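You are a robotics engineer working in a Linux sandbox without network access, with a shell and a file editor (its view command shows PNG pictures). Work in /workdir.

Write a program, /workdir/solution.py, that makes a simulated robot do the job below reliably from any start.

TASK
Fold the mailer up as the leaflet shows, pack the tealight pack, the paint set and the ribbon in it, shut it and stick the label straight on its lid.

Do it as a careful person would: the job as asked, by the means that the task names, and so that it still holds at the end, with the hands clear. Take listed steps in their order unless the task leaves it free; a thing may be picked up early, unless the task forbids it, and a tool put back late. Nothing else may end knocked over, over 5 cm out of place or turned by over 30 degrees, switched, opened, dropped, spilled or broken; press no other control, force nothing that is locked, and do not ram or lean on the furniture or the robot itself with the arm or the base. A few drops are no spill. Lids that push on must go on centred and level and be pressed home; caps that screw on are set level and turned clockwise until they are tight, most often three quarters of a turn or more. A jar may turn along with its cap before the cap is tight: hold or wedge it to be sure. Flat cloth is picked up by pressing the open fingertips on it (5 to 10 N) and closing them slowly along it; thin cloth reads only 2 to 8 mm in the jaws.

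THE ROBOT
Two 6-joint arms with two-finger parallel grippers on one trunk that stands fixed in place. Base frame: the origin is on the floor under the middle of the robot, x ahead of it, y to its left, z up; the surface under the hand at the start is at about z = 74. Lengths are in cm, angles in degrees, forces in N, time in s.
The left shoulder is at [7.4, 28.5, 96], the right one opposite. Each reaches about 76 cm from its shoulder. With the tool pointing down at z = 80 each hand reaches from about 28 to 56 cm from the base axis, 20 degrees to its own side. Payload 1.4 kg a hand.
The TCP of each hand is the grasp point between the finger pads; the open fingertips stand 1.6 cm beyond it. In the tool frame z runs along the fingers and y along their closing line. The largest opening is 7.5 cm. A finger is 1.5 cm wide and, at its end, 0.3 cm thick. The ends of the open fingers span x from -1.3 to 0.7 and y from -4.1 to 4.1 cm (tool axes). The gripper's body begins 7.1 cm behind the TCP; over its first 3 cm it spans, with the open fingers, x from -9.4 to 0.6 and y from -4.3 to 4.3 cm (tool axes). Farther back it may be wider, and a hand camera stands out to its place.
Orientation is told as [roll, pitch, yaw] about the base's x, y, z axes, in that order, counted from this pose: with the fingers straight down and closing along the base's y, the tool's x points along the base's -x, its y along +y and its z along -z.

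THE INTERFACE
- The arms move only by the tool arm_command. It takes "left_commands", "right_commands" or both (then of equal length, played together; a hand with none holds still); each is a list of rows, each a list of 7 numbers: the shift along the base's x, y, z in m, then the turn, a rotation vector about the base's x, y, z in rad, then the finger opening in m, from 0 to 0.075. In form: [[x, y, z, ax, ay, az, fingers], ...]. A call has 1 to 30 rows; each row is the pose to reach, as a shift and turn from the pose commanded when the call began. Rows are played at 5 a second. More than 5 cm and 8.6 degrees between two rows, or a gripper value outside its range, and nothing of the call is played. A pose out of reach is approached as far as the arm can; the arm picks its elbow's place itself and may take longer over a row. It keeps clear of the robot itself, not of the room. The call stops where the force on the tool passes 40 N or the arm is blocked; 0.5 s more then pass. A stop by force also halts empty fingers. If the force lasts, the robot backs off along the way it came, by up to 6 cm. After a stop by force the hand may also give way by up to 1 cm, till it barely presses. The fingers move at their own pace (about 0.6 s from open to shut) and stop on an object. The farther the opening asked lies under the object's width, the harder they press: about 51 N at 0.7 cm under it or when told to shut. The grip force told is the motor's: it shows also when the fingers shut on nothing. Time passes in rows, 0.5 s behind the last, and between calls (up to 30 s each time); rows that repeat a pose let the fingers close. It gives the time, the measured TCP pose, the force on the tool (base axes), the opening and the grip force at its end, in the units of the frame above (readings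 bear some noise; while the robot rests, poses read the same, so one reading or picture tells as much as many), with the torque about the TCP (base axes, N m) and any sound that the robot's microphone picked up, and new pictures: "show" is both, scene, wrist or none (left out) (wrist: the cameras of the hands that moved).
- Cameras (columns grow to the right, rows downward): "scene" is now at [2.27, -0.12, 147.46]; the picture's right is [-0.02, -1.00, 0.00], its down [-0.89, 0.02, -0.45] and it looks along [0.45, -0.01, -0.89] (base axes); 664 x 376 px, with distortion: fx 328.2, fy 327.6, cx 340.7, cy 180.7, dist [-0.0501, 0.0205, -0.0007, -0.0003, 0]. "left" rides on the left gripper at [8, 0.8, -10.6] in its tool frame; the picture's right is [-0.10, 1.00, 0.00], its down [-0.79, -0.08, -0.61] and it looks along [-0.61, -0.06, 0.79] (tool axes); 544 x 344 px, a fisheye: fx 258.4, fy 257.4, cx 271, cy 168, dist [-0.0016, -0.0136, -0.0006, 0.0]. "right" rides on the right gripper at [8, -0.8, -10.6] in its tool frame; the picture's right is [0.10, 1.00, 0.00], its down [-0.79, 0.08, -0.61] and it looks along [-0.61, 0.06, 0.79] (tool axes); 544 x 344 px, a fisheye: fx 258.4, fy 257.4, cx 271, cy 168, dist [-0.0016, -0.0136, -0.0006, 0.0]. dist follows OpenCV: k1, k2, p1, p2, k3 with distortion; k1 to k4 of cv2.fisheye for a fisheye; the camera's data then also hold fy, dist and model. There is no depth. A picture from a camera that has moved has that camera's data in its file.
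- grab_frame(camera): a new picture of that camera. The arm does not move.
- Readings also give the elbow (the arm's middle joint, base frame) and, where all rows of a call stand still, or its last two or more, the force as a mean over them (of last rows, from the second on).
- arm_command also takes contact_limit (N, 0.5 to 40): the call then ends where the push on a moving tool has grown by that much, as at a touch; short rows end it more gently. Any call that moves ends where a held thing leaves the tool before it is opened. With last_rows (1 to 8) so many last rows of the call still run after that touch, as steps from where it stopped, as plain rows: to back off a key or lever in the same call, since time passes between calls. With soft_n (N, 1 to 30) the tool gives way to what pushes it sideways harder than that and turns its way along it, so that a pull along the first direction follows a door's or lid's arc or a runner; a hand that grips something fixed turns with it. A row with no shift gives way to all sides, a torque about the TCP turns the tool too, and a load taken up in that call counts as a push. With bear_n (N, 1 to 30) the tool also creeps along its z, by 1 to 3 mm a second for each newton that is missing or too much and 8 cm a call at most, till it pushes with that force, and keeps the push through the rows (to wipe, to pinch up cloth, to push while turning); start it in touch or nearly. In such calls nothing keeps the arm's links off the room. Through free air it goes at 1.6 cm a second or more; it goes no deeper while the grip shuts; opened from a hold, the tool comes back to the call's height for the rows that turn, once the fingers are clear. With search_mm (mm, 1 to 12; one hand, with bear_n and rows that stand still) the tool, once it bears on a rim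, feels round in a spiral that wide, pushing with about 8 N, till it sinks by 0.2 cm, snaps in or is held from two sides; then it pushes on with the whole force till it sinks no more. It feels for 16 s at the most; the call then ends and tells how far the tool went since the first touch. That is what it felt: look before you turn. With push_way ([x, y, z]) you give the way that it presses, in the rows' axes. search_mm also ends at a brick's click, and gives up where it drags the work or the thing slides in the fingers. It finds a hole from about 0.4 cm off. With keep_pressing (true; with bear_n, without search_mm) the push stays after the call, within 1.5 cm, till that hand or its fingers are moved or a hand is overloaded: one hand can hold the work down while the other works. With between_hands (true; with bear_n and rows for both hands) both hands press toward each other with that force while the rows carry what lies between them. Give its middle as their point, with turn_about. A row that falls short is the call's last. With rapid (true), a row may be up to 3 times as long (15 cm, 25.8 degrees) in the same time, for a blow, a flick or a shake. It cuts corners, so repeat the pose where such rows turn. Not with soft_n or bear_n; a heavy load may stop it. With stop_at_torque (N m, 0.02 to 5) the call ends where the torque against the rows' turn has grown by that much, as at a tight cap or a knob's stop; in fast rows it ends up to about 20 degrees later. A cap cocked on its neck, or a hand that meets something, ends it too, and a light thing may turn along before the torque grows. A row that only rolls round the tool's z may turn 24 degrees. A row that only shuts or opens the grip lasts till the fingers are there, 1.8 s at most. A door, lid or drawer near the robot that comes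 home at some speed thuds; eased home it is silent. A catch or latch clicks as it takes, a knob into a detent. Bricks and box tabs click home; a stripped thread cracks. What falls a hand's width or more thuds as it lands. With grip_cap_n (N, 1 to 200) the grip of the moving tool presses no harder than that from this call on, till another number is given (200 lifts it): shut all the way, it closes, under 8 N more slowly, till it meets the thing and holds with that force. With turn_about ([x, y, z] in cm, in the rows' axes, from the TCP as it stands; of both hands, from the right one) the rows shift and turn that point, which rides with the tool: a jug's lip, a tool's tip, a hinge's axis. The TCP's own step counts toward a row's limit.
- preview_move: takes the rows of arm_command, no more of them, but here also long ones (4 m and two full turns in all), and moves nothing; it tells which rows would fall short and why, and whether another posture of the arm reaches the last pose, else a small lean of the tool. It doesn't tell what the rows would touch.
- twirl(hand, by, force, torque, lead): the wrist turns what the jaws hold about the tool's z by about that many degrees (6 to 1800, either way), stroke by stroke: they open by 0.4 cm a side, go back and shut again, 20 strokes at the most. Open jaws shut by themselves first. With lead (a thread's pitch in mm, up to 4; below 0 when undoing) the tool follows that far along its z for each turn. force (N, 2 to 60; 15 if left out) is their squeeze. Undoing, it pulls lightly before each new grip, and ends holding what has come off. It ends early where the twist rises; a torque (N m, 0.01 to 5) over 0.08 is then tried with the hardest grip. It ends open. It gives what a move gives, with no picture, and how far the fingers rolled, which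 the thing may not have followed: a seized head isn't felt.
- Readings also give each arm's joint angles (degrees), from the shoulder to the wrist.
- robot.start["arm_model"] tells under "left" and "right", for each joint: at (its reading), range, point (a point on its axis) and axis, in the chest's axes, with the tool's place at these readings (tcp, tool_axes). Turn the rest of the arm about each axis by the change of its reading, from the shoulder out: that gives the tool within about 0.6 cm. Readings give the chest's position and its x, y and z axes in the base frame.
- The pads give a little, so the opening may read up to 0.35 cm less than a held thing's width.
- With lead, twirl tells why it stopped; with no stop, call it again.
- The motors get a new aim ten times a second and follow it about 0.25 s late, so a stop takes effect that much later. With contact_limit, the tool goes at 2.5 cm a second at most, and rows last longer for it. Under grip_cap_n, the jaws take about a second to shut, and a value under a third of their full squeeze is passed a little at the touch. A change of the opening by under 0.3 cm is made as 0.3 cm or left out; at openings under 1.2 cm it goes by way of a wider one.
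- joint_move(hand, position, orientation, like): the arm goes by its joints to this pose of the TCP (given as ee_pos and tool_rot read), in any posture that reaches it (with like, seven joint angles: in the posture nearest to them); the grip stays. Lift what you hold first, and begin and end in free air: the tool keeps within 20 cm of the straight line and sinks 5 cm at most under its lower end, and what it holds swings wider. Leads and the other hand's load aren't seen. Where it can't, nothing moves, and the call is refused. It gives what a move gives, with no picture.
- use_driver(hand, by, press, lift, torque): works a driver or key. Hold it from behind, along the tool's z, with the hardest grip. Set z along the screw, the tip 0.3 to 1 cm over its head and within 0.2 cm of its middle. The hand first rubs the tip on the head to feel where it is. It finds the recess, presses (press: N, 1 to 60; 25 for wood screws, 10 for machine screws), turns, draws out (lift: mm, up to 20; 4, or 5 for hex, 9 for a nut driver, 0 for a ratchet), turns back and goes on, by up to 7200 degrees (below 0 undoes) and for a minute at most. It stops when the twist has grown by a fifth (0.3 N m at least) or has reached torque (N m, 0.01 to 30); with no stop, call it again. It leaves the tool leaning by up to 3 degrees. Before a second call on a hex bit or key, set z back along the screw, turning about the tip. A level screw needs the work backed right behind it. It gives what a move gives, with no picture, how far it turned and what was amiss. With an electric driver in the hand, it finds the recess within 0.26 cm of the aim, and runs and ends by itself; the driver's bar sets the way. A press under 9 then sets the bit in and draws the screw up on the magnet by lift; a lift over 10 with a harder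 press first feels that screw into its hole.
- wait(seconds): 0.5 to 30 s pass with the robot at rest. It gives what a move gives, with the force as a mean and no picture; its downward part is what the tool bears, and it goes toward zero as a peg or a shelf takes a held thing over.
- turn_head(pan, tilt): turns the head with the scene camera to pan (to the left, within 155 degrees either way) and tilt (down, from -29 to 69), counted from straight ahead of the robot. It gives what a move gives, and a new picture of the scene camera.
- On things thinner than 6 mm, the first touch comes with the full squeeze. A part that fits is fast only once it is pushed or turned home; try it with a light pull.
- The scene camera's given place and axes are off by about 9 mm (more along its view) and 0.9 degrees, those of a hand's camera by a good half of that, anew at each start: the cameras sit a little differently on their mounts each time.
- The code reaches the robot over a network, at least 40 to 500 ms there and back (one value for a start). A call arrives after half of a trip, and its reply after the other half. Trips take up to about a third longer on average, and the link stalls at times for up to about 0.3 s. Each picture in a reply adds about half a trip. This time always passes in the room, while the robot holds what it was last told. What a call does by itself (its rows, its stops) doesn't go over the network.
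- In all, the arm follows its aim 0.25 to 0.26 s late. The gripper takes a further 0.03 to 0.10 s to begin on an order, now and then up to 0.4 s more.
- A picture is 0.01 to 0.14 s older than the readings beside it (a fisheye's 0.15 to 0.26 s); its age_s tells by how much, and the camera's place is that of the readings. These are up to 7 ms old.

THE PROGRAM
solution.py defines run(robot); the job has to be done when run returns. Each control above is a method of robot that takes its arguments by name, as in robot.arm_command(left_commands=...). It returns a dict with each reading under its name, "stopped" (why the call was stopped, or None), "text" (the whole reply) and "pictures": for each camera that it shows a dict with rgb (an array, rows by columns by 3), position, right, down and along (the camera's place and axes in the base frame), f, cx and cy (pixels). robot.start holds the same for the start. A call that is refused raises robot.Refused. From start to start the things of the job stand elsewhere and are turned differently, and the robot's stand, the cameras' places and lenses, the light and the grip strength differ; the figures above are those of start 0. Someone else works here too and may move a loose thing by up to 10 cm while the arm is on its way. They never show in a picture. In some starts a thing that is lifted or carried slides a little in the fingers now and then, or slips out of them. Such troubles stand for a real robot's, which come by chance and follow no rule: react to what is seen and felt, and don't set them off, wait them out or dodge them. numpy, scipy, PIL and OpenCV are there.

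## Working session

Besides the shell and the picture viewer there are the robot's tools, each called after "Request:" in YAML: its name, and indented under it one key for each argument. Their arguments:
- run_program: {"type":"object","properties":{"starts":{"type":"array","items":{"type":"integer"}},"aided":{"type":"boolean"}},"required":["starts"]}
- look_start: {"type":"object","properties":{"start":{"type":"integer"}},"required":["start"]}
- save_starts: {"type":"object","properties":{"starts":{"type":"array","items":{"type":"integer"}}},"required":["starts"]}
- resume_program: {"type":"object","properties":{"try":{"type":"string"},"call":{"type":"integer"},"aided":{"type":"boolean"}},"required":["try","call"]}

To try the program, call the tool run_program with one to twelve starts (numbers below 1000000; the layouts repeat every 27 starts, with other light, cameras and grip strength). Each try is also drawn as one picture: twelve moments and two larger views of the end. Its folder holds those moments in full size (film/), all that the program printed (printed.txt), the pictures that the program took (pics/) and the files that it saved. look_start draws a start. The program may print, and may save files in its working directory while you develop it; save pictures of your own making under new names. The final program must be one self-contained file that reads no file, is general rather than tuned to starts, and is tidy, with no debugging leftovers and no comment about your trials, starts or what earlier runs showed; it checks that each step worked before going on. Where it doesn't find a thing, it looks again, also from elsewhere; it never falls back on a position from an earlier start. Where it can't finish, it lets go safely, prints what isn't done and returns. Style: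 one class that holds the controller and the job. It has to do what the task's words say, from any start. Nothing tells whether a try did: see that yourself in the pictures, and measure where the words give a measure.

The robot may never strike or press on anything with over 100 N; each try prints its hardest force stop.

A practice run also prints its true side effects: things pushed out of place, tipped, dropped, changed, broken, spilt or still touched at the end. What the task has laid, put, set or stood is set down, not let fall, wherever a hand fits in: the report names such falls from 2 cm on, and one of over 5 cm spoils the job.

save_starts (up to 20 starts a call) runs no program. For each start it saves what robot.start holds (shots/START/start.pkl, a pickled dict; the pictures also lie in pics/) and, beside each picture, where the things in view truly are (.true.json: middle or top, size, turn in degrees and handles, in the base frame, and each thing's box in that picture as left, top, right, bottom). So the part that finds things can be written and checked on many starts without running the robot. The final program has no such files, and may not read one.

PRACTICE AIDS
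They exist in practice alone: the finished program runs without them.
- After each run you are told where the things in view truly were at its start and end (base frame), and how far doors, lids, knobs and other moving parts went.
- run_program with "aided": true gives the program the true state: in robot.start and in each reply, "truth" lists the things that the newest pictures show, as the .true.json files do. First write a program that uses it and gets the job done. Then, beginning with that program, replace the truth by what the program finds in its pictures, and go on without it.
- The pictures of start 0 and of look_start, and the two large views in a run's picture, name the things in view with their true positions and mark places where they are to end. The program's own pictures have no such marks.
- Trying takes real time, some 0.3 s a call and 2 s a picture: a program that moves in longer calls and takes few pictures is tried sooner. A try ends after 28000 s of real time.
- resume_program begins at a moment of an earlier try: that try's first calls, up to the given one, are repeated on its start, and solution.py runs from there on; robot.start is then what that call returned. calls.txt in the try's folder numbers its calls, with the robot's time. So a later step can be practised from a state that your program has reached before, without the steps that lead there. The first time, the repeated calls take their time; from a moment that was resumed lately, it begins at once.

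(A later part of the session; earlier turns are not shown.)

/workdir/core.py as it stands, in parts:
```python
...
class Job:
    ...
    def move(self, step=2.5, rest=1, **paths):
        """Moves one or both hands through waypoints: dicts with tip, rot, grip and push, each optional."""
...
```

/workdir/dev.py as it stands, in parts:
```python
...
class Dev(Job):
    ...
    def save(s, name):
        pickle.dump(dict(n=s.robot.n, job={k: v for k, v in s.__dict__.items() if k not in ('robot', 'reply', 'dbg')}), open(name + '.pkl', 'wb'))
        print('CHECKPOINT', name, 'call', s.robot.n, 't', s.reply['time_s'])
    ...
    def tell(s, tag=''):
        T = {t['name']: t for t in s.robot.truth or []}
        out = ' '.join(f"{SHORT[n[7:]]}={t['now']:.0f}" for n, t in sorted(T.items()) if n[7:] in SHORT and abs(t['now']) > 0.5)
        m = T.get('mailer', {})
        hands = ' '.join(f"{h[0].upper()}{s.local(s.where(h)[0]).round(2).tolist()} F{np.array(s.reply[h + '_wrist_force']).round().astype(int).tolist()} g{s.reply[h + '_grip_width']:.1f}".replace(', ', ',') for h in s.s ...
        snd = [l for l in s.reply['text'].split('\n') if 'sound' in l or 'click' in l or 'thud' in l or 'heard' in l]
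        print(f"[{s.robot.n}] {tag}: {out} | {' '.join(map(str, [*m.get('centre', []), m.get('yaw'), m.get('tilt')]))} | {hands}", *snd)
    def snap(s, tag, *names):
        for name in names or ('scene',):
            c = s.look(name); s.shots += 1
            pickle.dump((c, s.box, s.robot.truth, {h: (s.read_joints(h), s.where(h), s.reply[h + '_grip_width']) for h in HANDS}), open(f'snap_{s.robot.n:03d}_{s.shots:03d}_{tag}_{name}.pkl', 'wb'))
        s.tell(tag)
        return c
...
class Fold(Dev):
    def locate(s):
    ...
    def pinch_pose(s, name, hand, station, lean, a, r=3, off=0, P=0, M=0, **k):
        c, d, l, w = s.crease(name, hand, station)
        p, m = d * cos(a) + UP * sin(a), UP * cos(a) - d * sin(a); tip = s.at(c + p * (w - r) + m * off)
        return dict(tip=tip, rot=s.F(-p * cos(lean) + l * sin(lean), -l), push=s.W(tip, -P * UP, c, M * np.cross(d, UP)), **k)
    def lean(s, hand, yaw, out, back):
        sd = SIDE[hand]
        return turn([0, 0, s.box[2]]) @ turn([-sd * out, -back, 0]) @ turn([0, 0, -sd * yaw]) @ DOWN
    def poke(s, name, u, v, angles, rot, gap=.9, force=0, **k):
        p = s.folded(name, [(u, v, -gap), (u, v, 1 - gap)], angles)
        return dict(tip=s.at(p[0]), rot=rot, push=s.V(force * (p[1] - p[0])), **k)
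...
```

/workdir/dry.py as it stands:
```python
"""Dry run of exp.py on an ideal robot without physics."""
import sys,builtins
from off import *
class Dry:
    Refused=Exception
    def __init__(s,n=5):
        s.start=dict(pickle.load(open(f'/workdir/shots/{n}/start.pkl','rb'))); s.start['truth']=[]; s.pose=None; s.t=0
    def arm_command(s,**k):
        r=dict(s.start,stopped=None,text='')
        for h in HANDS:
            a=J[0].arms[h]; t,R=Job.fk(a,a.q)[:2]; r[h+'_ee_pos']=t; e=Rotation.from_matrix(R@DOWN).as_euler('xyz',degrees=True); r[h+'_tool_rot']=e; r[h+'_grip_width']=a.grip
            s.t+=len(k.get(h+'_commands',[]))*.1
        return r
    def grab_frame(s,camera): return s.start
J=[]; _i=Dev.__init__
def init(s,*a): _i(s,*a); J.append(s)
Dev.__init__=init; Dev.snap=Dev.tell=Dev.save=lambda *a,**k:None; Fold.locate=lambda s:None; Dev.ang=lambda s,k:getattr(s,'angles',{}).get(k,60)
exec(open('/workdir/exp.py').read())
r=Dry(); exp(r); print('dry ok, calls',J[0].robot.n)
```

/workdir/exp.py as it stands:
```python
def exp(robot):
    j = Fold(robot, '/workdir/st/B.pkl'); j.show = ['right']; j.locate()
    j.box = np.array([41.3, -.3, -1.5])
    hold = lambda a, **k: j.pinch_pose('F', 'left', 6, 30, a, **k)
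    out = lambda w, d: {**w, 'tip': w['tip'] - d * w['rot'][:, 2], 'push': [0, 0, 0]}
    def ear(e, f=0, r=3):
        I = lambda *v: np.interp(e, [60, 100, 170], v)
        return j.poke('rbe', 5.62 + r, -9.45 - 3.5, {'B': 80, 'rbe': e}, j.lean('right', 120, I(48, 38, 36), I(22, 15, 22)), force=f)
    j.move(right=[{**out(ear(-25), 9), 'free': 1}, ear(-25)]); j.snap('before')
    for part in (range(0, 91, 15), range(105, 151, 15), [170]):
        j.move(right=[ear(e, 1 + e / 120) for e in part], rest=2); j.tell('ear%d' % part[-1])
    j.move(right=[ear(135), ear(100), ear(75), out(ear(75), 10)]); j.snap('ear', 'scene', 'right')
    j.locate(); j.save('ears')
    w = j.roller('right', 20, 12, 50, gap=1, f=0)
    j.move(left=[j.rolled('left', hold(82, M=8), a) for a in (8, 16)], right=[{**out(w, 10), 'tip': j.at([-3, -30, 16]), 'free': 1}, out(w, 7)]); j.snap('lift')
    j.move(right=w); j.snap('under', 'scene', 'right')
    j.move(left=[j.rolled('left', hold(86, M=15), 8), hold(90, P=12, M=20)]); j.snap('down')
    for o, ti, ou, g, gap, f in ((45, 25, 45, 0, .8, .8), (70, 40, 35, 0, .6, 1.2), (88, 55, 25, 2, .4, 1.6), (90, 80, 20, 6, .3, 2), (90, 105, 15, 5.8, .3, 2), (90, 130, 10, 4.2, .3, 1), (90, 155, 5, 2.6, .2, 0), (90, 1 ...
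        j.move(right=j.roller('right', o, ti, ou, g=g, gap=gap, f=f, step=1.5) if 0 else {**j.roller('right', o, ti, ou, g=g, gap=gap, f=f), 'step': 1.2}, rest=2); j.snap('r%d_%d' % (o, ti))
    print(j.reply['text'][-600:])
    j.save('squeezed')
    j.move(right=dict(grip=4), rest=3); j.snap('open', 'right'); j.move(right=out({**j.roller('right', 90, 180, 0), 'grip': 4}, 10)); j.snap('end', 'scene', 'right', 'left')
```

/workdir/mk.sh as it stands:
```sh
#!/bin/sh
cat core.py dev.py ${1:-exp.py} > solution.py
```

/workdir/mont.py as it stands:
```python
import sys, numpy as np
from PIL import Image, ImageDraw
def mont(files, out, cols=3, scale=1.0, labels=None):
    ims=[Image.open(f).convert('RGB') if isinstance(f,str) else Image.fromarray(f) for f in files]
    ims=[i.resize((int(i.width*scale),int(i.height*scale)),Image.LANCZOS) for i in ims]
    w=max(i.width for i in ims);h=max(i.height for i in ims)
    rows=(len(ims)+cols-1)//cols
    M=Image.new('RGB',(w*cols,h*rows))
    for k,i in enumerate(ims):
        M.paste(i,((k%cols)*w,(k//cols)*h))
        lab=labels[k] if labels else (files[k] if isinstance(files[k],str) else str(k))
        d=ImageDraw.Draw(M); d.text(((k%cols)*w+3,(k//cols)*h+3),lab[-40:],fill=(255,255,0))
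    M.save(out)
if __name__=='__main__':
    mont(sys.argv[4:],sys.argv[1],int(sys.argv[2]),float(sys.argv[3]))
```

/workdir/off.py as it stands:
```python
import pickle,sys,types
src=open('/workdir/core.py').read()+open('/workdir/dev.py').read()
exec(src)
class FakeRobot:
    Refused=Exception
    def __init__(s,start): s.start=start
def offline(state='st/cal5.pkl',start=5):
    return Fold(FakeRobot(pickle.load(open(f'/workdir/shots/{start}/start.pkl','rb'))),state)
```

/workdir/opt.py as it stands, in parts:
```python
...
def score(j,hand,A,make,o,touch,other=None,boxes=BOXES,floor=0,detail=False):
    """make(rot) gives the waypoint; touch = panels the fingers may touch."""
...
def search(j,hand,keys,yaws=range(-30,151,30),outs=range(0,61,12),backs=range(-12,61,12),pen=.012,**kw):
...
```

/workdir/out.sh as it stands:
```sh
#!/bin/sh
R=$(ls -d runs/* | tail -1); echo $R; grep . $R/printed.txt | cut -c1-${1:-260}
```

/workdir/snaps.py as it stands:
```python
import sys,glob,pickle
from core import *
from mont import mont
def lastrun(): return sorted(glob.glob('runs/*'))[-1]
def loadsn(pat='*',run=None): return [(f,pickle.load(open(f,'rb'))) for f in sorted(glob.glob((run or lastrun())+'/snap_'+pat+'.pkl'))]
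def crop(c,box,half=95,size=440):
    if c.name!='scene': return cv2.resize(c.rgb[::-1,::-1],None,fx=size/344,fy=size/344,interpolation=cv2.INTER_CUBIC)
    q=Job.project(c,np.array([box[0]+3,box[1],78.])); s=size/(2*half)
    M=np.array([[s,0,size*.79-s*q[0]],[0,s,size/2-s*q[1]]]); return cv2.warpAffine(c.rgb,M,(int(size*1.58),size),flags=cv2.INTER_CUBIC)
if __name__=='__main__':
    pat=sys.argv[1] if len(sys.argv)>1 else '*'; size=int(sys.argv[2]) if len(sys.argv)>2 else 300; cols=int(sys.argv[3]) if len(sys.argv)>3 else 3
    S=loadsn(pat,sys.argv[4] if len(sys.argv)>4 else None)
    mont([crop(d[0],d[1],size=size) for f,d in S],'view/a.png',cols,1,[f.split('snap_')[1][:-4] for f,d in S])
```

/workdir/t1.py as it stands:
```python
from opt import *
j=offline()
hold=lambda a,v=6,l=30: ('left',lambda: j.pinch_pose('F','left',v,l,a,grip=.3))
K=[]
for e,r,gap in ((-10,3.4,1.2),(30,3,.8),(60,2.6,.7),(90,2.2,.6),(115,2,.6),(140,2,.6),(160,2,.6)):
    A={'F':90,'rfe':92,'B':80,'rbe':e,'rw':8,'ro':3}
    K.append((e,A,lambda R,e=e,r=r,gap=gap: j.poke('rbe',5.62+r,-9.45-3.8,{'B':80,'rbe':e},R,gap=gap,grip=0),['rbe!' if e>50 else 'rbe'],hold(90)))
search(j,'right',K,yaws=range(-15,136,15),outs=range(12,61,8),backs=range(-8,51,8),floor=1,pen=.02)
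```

```bash
cd /workdir; cat >> t1.py <<'EOF'
for o in ((120,38,20),(120,42,16),(135,36,24),(135,40,20),(110,44,14),(90,46,10)):
    print(o)
    for tag,A,make,touch,other in K[::2]+K[3:4]: print('  ',tag,score(j,'right',A,make,o,touch,other,detail=True))
EOF
sed -i 's/^search/#search/' t1.py; python3 t1.py
```

```text
(120, 38, 20)
   -10 rw=0.5
   60 rbe=2.4
   115 F=1.9 rfe=0.5
   160 base=2.2 F=1.6 B=1.4 L=2.5 rfe=1.3 rw=2.4
   90 F=2.0 rfe=0.6 rbe=1.0
(120, 42, 16)
   -10 rw=0.8
   60 rbe=1.4
   115 base=2.5 F=2.4 rfe=0.8
   160 base=2.2 F=2.2 B=1.4 L=2.1 rfe=1.4 rw=1.9
   90 rfe=1.0 rbe=0.6
(135, 36, 24)
   -10 reach=0.8 rw=0.7
   60 reach=1.4 rfe=2.4
   115 reach=2.4 F=0.0 rfe=-0.0
   160 base=2.2 F=0.6 B=1.4 rfe=0.5
   90 reach=2.0 F=1.0 rfe=0.4
(135, 40, 20)
   -10 reach=0.5 rw=1.0
   60 reach=1.1
   115 reach=2.2 F=0.5 rfe=0.2
   160 base=2.2 F=1.3 B=1.4 rfe=0.6
   90 reach=1.8 F=1.6 rfe=0.8
(110, 44, 14)
   -10 rw=0.0
   60 rbe=0.3 rw=2.3
   115 base=2.4 rfe=1.3 rbe=2.5 rw=2.0
   160 base=2.1 B=1.4 L=1.6 rfe=1.8 rbe=2.3 rw=0.5
   90 rfe=1.3 rbe=0.2 rw=2.0
(90, 46, 10)
   -10 rw=0.0
   60 rbe=-0.2 rw=1.1
   115 base=2.3 rfe=1.6 rbe=1.7 rw=-0.0
   160 base=2.0 B=1.4 L=0.2 T=1.8 rfe=2.2 rbe=1.9 rw=-0.1 ri=2.2
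   90 rfe=2.0 rbe=0.8 rw=0.5
```

```bash
cd /workdir; cat > t1.py <<'EOF'
from opt import *
j=offline()
hold=lambda a,v=6,l=30: ('left',lambda: j.pinch_pose('F','left',v,l,a,grip=.3))
K=[]
for e,r,gap in ((-5,4,1.5),(30,3.6,1),(60,3,.8),(90,2.4,.7),(115,2.2,.6),(140,2.2,.6),(160,2.2,.6)):
    A={'F':90,'rfe':92,'B':80,'rbe':e,'rw':8,'ro':10}
    K.append((e,A,lambda R,e=e,r=r,gap=gap: j.poke('rbe',5.62+r,-9.45-3.8,{'B':80,'rbe':e},R,gap=gap,grip=0),['rbe!','base','ro'][:2],hold(90)))
search(j,'right',K,yaws=range(-15,136,15),outs=range(12,61,8),backs=range(-8,51,8),floor=2.5,pen=.012)
EOF
python3 t1.py
```

```text
-5 [135, 44, 32] reach=1.4 table=1.9 rbe=1.5 ri=2.1
30 [120, 36, 24] 
60 [120, 28, 16] 
90 [120, 20, 8] L=2.4 rfe=1.2 rbe=1.6 rw=2.3
115 [135, 20, 8] reach=2.1 F=2.5 rfe=1.4 rbe=2.1 rw=1.7
140 [135, 28, 8] reach=2.0 B=2.4 rfe=1.8 rbe=2.3 rw=1.9
160 [135, 28, 8] reach=2.1 B=1.4 L=1.6 rbe=1.6 rw=1.5 hands=2.3
```

```bash
cd /workdir; python3 - <<'EOF'
s=open('exp.py').read()
a=s.index('    def ear('); b=s.index("    j.locate(); j.save('ears')")
s=s[:a]+'''    def ear(e, f=0):
        I = lambda *v: np.interp(e, [-5, 30, 60, 90, 115, 160], v)
        return j.poke('rbe', 5.62 + I(4, 3.6, 3, 2.4, 2.2, 2.2), -9.45 - 3.8, {'B': 80, 'rbe': e}, j.lean('right', I(128, 122, 120, 120, 125, 128), I(44, 36, 28, 22, 22, 28), I(30, 24, 16, 8, 8, 10)), gap=I(1.2, 1, .8, .7, .6, .5), force=f)
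    j.move(right=[{**out(ear(-20), 9), 'free': 1}, ear(-20)]); j.snap('before')
    for part in (range(0, 61, 15), (75, 90), (105, 120), (135, 150)):
        j.move(right=[ear(e, .5 + e / 70) for e in part], rest=2); j.snap('ear%d' % part[-1])
    j.move(right=[ear(120), ear(95), ear(70), out(ear(70), 10)]); j.snap('ear', 'scene')
'''+s[b:]
s=s.replace("j.snap('lift')","j.tell('lift')").replace("j.snap('under', 'scene', 'right')","j.tell('under')").replace("j.snap('down')","j.tell('down')").replace("    print(j.reply['text'][-600:])\n","")
s=s.replace("j.snap('r%d_%d' % (o, ti))","(j.snap if ti in (25, 55, 130, 180) else j.tell)('r%d_%d' % (o, ti))")
open('exp.py','w').write(s)
EOF
python3 dry.py 2>&1 | tail -2; ./mk.sh
```

```text
dry ok, calls 139
```

Request:
resume_program:
  try: "028_start5"
  call: 120
  aided: true

```text
start 5: the program ran to its end; ended at 338 s after 33 calls; force stops 0; side effects: parcel front is still touched; picture: runs/030_start5/film.png
truly, at the start (base frame, cm): mailer middle [42.6, -3.6, 74.1], turned -86.0 degrees; tealight pack middle [42.2, -40.5, 75.9], turned -73.0 degrees; mailer inside top [43.0, -3.6, 74.3], turned -86.0 degrees; paint set middle [50.9, -38.3, 75.9], turned -80.0 degrees; ribbon middle [59.6, -36.1, 75.8], turned -76.0 degrees; label middle [54.5, 31.0, 81.5], turned -90.0 degrees; mailer left front ear middle [33.0, 7.7, 74.1], turned to -0.0 degrees (shut 90.0, open 0.0); mailer front wall middle [33.8, -4.3, 74.1], turned to -0.0 degrees (shut 90.0, open 0.0); mailer left outer wall middle [41.6, 9.4, 74.1], turned to -0.0 degrees (shut 90.0, open 0.0); mailer left wall top middle [41.3, 12.8, 74.1], turned to 0.0 degrees (shut 90.0, open 0.0); mailer left inner wall middle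 [41.0, 16.3, 74.1], turned to 0.0 degrees (shut 90.0, open 0.0); mailer left back ear middle [50.3, 9.0, 74.1], turned to 0.0 degrees (shut 90.0, open 0.0); mailer right front ear middle [34.9, -16.2, 74.1], turned to -0.0 degrees (shut 90.0, open 0.0); mailer back wall middle [51.4, -2.9, 74.1], turned to -0.0 degrees (shut 90.0, open 0.0); mailer right outer wall middle [43.6, -16.6, 74.1], turned to -0.0 degrees (shut 90.0, open 0.0); mailer right wall top middle [43.8, -20.0, 74.1], turned to 0.0 degrees (shut 90.0, open 0.0)
truly, at the end (base frame, cm): mailer middle [42.0, 1.2, 74.1], turned -89.0 degrees; tealight pack middle [42.2, -40.5, 75.9], turned -73.0 degrees; mailer inside top [42.4, 1.2, 74.3], turned -89.0 degrees; paint set middle [50.9, -38.3, 75.9], turned -80.0 degrees; ribbon middle [59.6, -36.1, 75.8], turned -76.0 degrees; mailer left front ear middle [36.2, 13.0, 77.2], turned to 1.0 degrees (shut 90.0, open 0.0); mailer front wall middle [36.4, 1.0, 77.3], turned to 91.3 degrees (shut 90.0, open 0.0); mailer right inner wall middle [42.2, -10.5, 81.7], turned to 59.8 degrees (shut 90.0, open 0.0); mailer left outer wall middle [41.8, 14.1, 74.2], turned to 0.8 degrees (shut 90.0, open 0.0); mailer right wall top middle [42.3, -12.8, 79.3], turned to 29.4 degrees (shut 90.0, open 0.0); mailer right front ear middle [39.1, -8.3, 77.1], turned to 91.7 degrees (shut 90.0, open 0.0); mailer right outer wall middle [42.2, -10.7, 76.6], turned to 50.3 degrees (shut 90.0, open 0.0); mailer left wall top middle [41.7, 17.6, 74.2], turned to 1.3 degrees (shut 90.0, open 0.0); mailer right back ear middle [46.7, -9.0, 77.8], turned to 73.5 degrees (shut 90.0, open 0.0); mailer left back ear middle [48.5, 13.3, 77.0], turned to -1.1 degrees (shut 90.0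, open 0.0); mailer back wall middle [48.8, 1.3, 77.1], turned to 69.4 degrees (shut 90.0, open 0.0)
truly, parts that move: mailer left front ear turns from 90 (shut) to 0 (open) degrees: -0 at the start, -0 to 1 on the way, 1 at the end; mailer front wall turns from 90 (shut) to 0 (open) degrees: -0 at the start, -0 to 91.3 on the way, 91.3 at the end; mailer left outer wall turns from 90 (shut) to 0 (open) degrees: -0 at the start, -0 to 2.4 on the way, 0.8 at the end; mailer left wall top turns from 90 (shut) to 0 (open) degrees: 0 at the start, 0 to 9.5 on the way, 1.3 at the end; mailer left inner wall turns from 90 (shut) to 0 (open) degrees: 0 at the start, 0 to 3.2 on the way, 3.2 at the end; mailer left back ear turns from 90 (shut) to 0 (open) degrees: 0 at the start, -1.1 to 0 on the way, -1.1 at the end; mailer right front ear turns from 90 (shut) to 0 (open) degrees: -0 at the start, -0 to 91.7 on the way, 91.7 at the end; mailer back wall turns from 90 (shut) to 0 (open) degrees: -0 at the start, -0 to 81.3 on the way, 69.4 at the end
```

```bash
cd /workdir; ./out.sh; python3 snaps.py '*' 200 5
```

```text
runs/030_start5
[122] before: F=89 lfe=1 lo=1 lt=1 rbe=-3 rfe=92 rw=8 ro=4 | 41.5 -0.3 74.1 -92.0 0 | R[9.3,-13.21,4.34] F[0,-3,1] g0.0
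[124] ear60: F=89 lfe=1 lo=1 lt=1 rbe=25 rfe=92 rw=8 ro=2 | 41.5 -0.3 74.1 -91.0 0 | R[4.79,-13.07,4.48] F[0,-5,4] g0.0
[126] ear90: F=90 lfe=1 lt=1 rbe=77 rfe=92 rw=8 ro=6 | 41.7 0.3 74.1 -89.0 0 | R[2.82,-10.11,4.3] F[-2,-3,3] g0.0
[128] ear120: B=81 F=90 lfe=1 rbe=116 rfe=92 rw=8 ro=7 | 41.7 0.3 74.1 -89.0 0 | R[3.33,-7.28,3.65] F[-1,-2,0] g0.0
[130] ear150: B=69 F=90 lfe=1 L=-1 rbe=138 rfe=92 rw=8 ro=7 | 41.7 0.3 74.1 -89.0 0 | R[4.94,-5.98,3.72] F[-2,-1,0] g0.0
[132] ear: F=90 lbe=-1 lfe=1 lt=1 rbe=74 rfe=92 rw=8 | 41.7 0.3 74.1 -89.0 0 | R[0.68,-15.79,12.22] F[0,1,0] g0.0
CHECKPOINT ears call 132 t 305.3
[133] lift: B=69 F=83 lbe=-1 lfe=1 li=3 lo=2 lt=10 ro=7 | 42.1 0.9 78.1 -89.0 15 | R[-2.75,-25.73,8.24] F[0,0,0] g0.0
[134] under: B=69 F=83 lbe=-1 lfe=1 lo=2 lt=9 rfe=92 ro=7 | 42.1 0.9 78.1 -89.0 15 | R[-0.66,-20.25,4.23] F[-1,-1,1] g0.0
[135] down: F=91 lbe=-1 lfe=1 lo=1 lt=1 rbe=74 rfe=92 ri=2 ro=21 rt=3 | 42.0 1.2 74.1 -89.0 0 | R[-0.66,-20.29,4.19] F[0,0,0] g0.0
[137] r45_25: F=91 lbe=-1 lfe=1 lo=1 lt=1 rbe=74 rfe=92 ri=7 rw=8 ro=41 rt=8 | 42.0 1.2 74.2 -89.0 0 | R[-0.45,-16.84,8.56] F[1,0,-1] g0.0
[138] r70_40: F=91 lbe=-1 lfe=1 lo=1 lt=1 rbe=82 rfe=92 ri=6 rw=8 ro=72 rt=7 | 42.0 1.2 74.1 -89.0 0 | R[-0.53,-11.3,10.46] F[0,-2,-1] g0.0
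[140] r88_55: F=91 lbe=-1 lfe=1 lo=1 lt=1 rbe=92 rfe=92 ri=13 rw=8 ro=90 rt=17 | 42.0 1.2 74.1 -89.0 0 | R[-0.49,-8.06,9.37] F[-1,-3,2] g2.0
[141] r90_80: F=91 lbe=-1 lfe=1 lo=1 lt=1 rbe=97 rfe=92 ri=14 rw=8 ro=90 rt=50 | 42.0 1.2 74.1 -89.0 0 | R[-0.31,-8.04,7.45] F[-1,0,2] g6.0
[142] r90_105: B=69 F=91 lfe=1 lo=1 lt=1 rbe=97 rfe=92 ri=35 rw=8 ro=89 rt=60 | 42.0 1.2 74.1 -89.0 0 | R[-0.31,-7.81,5.97] F[-1,0,4] g5.7
[144] r90_130: B=69 F=91 lfe=1 lo=1 lt=1 rbe=88 rfe=92 ri=75 rw=8 ro=88 rt=47 | 42.0 1.2 74.1 -89.0 0 | R[-0.1,-7.23,4.83] F[-2,0,4] g4.2
[145] r90_155: B=69 F=91 lfe=1 lo=1 lt=1 rbe=89 rfe=92 ri=102 rw=8 ro=89 rt=34 | 42.0 1.2 74.1 -89.0 0 | R[-0.1,-7.43,4.63] F[-3,-3,9] g2.8
[147] r90_180: B=69 F=91 lfe=1 lo=1 lt=1 rbe=89 rfe=92 ri=113 rw=8 ro=90 rt=30 | 42.0 1.2 74.1 -89.0 0 | R[-0.13,-7.6,4.51] F[-3,-3,11] g2.3
CHECKPOINT squeezed call 147 t 332.4
[149] open: B=69 F=91 lfe=1 lo=1 rbe=89 rfe=92 ri=101 rw=8 ro=89 rt=33 | 42.0 1.2 74.1 -89.0 0 | R[0.35,-7.26,4.06] F[-1,-1,3] g4.0
[153] end: B=69 F=91 lbe=-1 lfe=1 lo=1 lt=1 rbe=74 rfe=92 ri=60 ro=50 rt=29 | 42.0 1.2 74.1 -89.0 0 | R[-4.13,-8.73,11.58] F[0,0,-2] g4.0
```

```bash
cd /workdir; cp runs/030_start5/ears.pkl st/; cp exp.py exp_roll.py; cat > exp.py <<'EOF'
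def exp(robot):
    j = Fold(robot, '/workdir/st/ears.pkl'); j.show = ['right']; j.locate()
    out = lambda w, d: {**w, 'tip': w['tip'] - d * w['rot'][:, 2], 'push': [0, 0, 0]}
    wing = lambda b, p=1: j.poke('L', 5.62 + 7, -7.5, {'B': b}, j.lean('right', -10, 60, 0), gap=.7, force=p * 3, grip=0)
    j.move(right=[{**out(wing(55), 10), 'free': 1}, wing(55, 0)]); j.snap('behind')
    for top in (80, 92, 100):
        j.move(right=[wing(b) for b in range(70, top, 10)] + [wing(top)], rest=2); j.snap('push%d' % top)
        j.move(right=[wing(b, 0) for b in (75, 55)], rest=2); j.snap('free')
    j.reply = j.robot.wait(seconds=10); j.snap('wait')
EOF
python3 dry.py 2>&1 | tail -2; ./mk.sh
```

```text
  File "<string>", line 495, in __getattr__
AttributeError: 'Dry' object has no attribute 'wait'
```

Request:
resume_program:
  try: "030_start5"
  call: 132
  aided: true

```text
start 5: the program ran to its end; ended at 339 s after 16 calls; force stops 0; side effects: parcel front is still touched; picture: runs/031_start5/film.png
truly, at the start (base frame, cm): mailer middle [42.6, -3.6, 74.1], turned -86.0 degrees; tealight pack middle [42.2, -40.5, 75.9], turned -73.0 degrees; mailer inside top [43.0, -3.6, 74.3], turned -86.0 degrees; paint set middle [50.9, -38.3, 75.9], turned -80.0 degrees; ribbon middle [59.6, -36.1, 75.8], turned -76.0 degrees; label middle [54.5, 31.0, 81.5], turned -90.0 degrees; mailer left front ear middle [33.0, 7.7, 74.1], turned to -0.0 degrees (shut 90.0, open 0.0); mailer front wall middle [33.8, -4.3, 74.1], turned to -0.0 degrees (shut 90.0, open 0.0); mailer left outer wall middle [41.6, 9.4, 74.1], turned to -0.0 degrees (shut 90.0, open 0.0); mailer left wall top middle [41.3, 12.8, 74.1], turned to 0.0 degrees (shut 90.0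, open 0.0); mailer left inner wall middle [41.0, 16.3, 74.1], turned to 0.0 degrees (shut 90.0, open 0.0); mailer left back ear middle [50.3, 9.0, 74.1], turned to 0.0 degrees (shut 90.0, open 0.0); mailer right front ear middle [34.9, -16.2, 74.1], turned to -0.0 degrees (shut 90.0, open 0.0); mailer back wall middle [51.4, -2.9, 74.1], turned to -0.0 degrees (shut 90.0, open 0.0); mailer right outer wall middle [43.6, -16.6, 74.1], turned to -0.0 degrees (shut 90.0, open 0.0); mailer right wall top middle [43.8, -20.0, 74.1], turned to 0.0 degrees (shut 90.0, open 0.0)
truly, at the end (base frame, cm): mailer middle [41.4, 0.1, 74.1], turned -91.0 degrees; tealight pack middle [42.2, -40.5, 75.9], turned -73.0 degrees; mailer inside top [41.8, 0.1, 74.3], turned -91.0 degrees; paint set middle [50.9, -38.3, 75.9], turned -80.0 degrees; ribbon middle [59.6, -36.1, 75.8], turned -76.0 degrees; label middle [54.5, 31.0, 81.5], turned -90.0 degrees; mailer left front ear middle [36.0, 12.2, 77.2], turned to 1.0 degrees (shut 90.0, open 0.0); mailer front wall middle [35.7, 0.2, 77.3], turned to 90.2 degrees (shut 90.0, open 0.0); mailer right lid wing middle [48.7, -11.1, 85.8], turned to 9.3 degrees (shut 90.0, open 0.0); mailer right back ear middle [45.0, -10.2, 77.6], turned to 73.2 degrees (shut 90.0, open 0.0); mailer left outer wall middle [41.6, 13.1, 74.2], turned to 0.4 degrees (shut 90.0, open 0.0); mailer back wall middle [47.6, 0.0, 77.3], turned to 79.4 degrees (shut 90.0, open 0.0); mailer lid middle [49.2, -0.1, 85.7], turned to -0.5 degrees (shut 90.0, open 0.0); mailer left wall top middle [41.7, 16.6, 74.2], turned to 1.2 degrees (shut 90.0, open 0.0); mailer left back ear middle [47.9, 12.0, 77.1], turned to -1.1 degrees (shut 90.0, open 0.0); mailer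 right outer wall middle [41.1, -12.9, 74.6], turned to 7.6 degrees (shut 90.0, open 0.0)
truly, parts that move: mailer left front ear turns from 90 (shut) to 0 (open) degrees: -0 at the start, -0 to 1 on the way, 1 at the end; mailer front wall turns from 90 (shut) to 0 (open) degrees: -0 at the start, -0 to 92.3 on the way, 90.2 at the end; mailer left outer wall turns from 90 (shut) to 0 (open) degrees: -0 at the start, -0 to 0.7 on the way, 0.4 at the end; mailer left wall top turns from 90 (shut) to 0 (open) degrees: 0 at the start, 0 to 1.2 on the way, 1.2 at the end; mailer left inner wall turns from 90 (shut) to 0 (open) degrees: 0 at the start, 0 to 1.3 on the way, 1.3 at the end; mailer left back ear turns from 90 (shut) to 0 (open) degrees: 0 at the start, -1.1 to 0 on the way, -1.1 at the end; mailer right front ear turns from 90 (shut) to 0 (open) degrees: -0 at the start, -0 to 91.6 on the way, 91.6 at the end; mailer back wall turns from 90 (shut) to 0 (open) degrees: -0 at the start, -0 to 92 on the way, 79.4 at the end
```

```bash
cd /workdir; ./out.sh; python3 snaps.py '*before*' 500 1 runs/030_start5; cp view/a.png view/b.png;  python3 snaps.py '*ear60*' 500 1 runs/030_start5
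```

```text
runs/031_start5
[134] behind: B=69 F=90 lfe=1 lt=1 L=-1 rbe=74 rw=8 ro=7 | 41.7 0.3 74.1 -89.0 0 | R[10.07,-7.58,5.04] F[0,0,0] g0.0
[136] push80: B=87 F=90 lfe=1 L=-1 rbe=74 rfe=92 rw=9 ro=7 | 41.7 0.3 74.2 -89.0 0 | R[6.52,-7.54,6.49] F[2,-1,0] g0.0
[138] free: B=79 F=90 lbe=-1 lfe=1 lt=1 L=-1 rbe=74 rw=9 ro=7 | 41.7 0.3 74.1 -89.0 0 | R[10.07,-7.41,5.87] F[-2,0,1] g0.0
[140] push92: B=91 F=91 lfe=1 L=-1 rbe=73 rfe=92 rw=9 ro=6 | 41.5 0.2 74.3 -90.0 1 | R[5.64,-7.44,6.85] F[3,-1,-1] g0.0
[142] free: B=79 F=90 lbe=-1 lfe=1 lt=1 L=-1 rbe=73 rw=9 ro=8 | 41.5 0.2 74.1 -90.0 0 | R[10.19,-7.35,5.76] F[-2,1,1] g0.0
[144] push100: B=92 F=92 lfe=1 rbe=73 rfe=92 rw=9 ro=2 | 41.4 0.1 74.4 -91.0 2 | R[5.06,-7.49,7.0] F[4,-1,0] g0.0
[146] free: B=79 F=90 lbe=-1 lfe=1 lt=1 rbe=73 rw=9 ro=8 | 41.4 0.1 74.1 -91.0 0 | R[10.28,-7.39,5.84] F[-2,0,0] g0.0
[148] wait: B=79 F=90 lbe=-1 lfe=1 lt=1 rbe=73 rw=9 ro=8 | 41.4 0.1 74.1 -91.0 0 | R[10.34,-7.43,5.85] F[-2,1,1] g0.0
```

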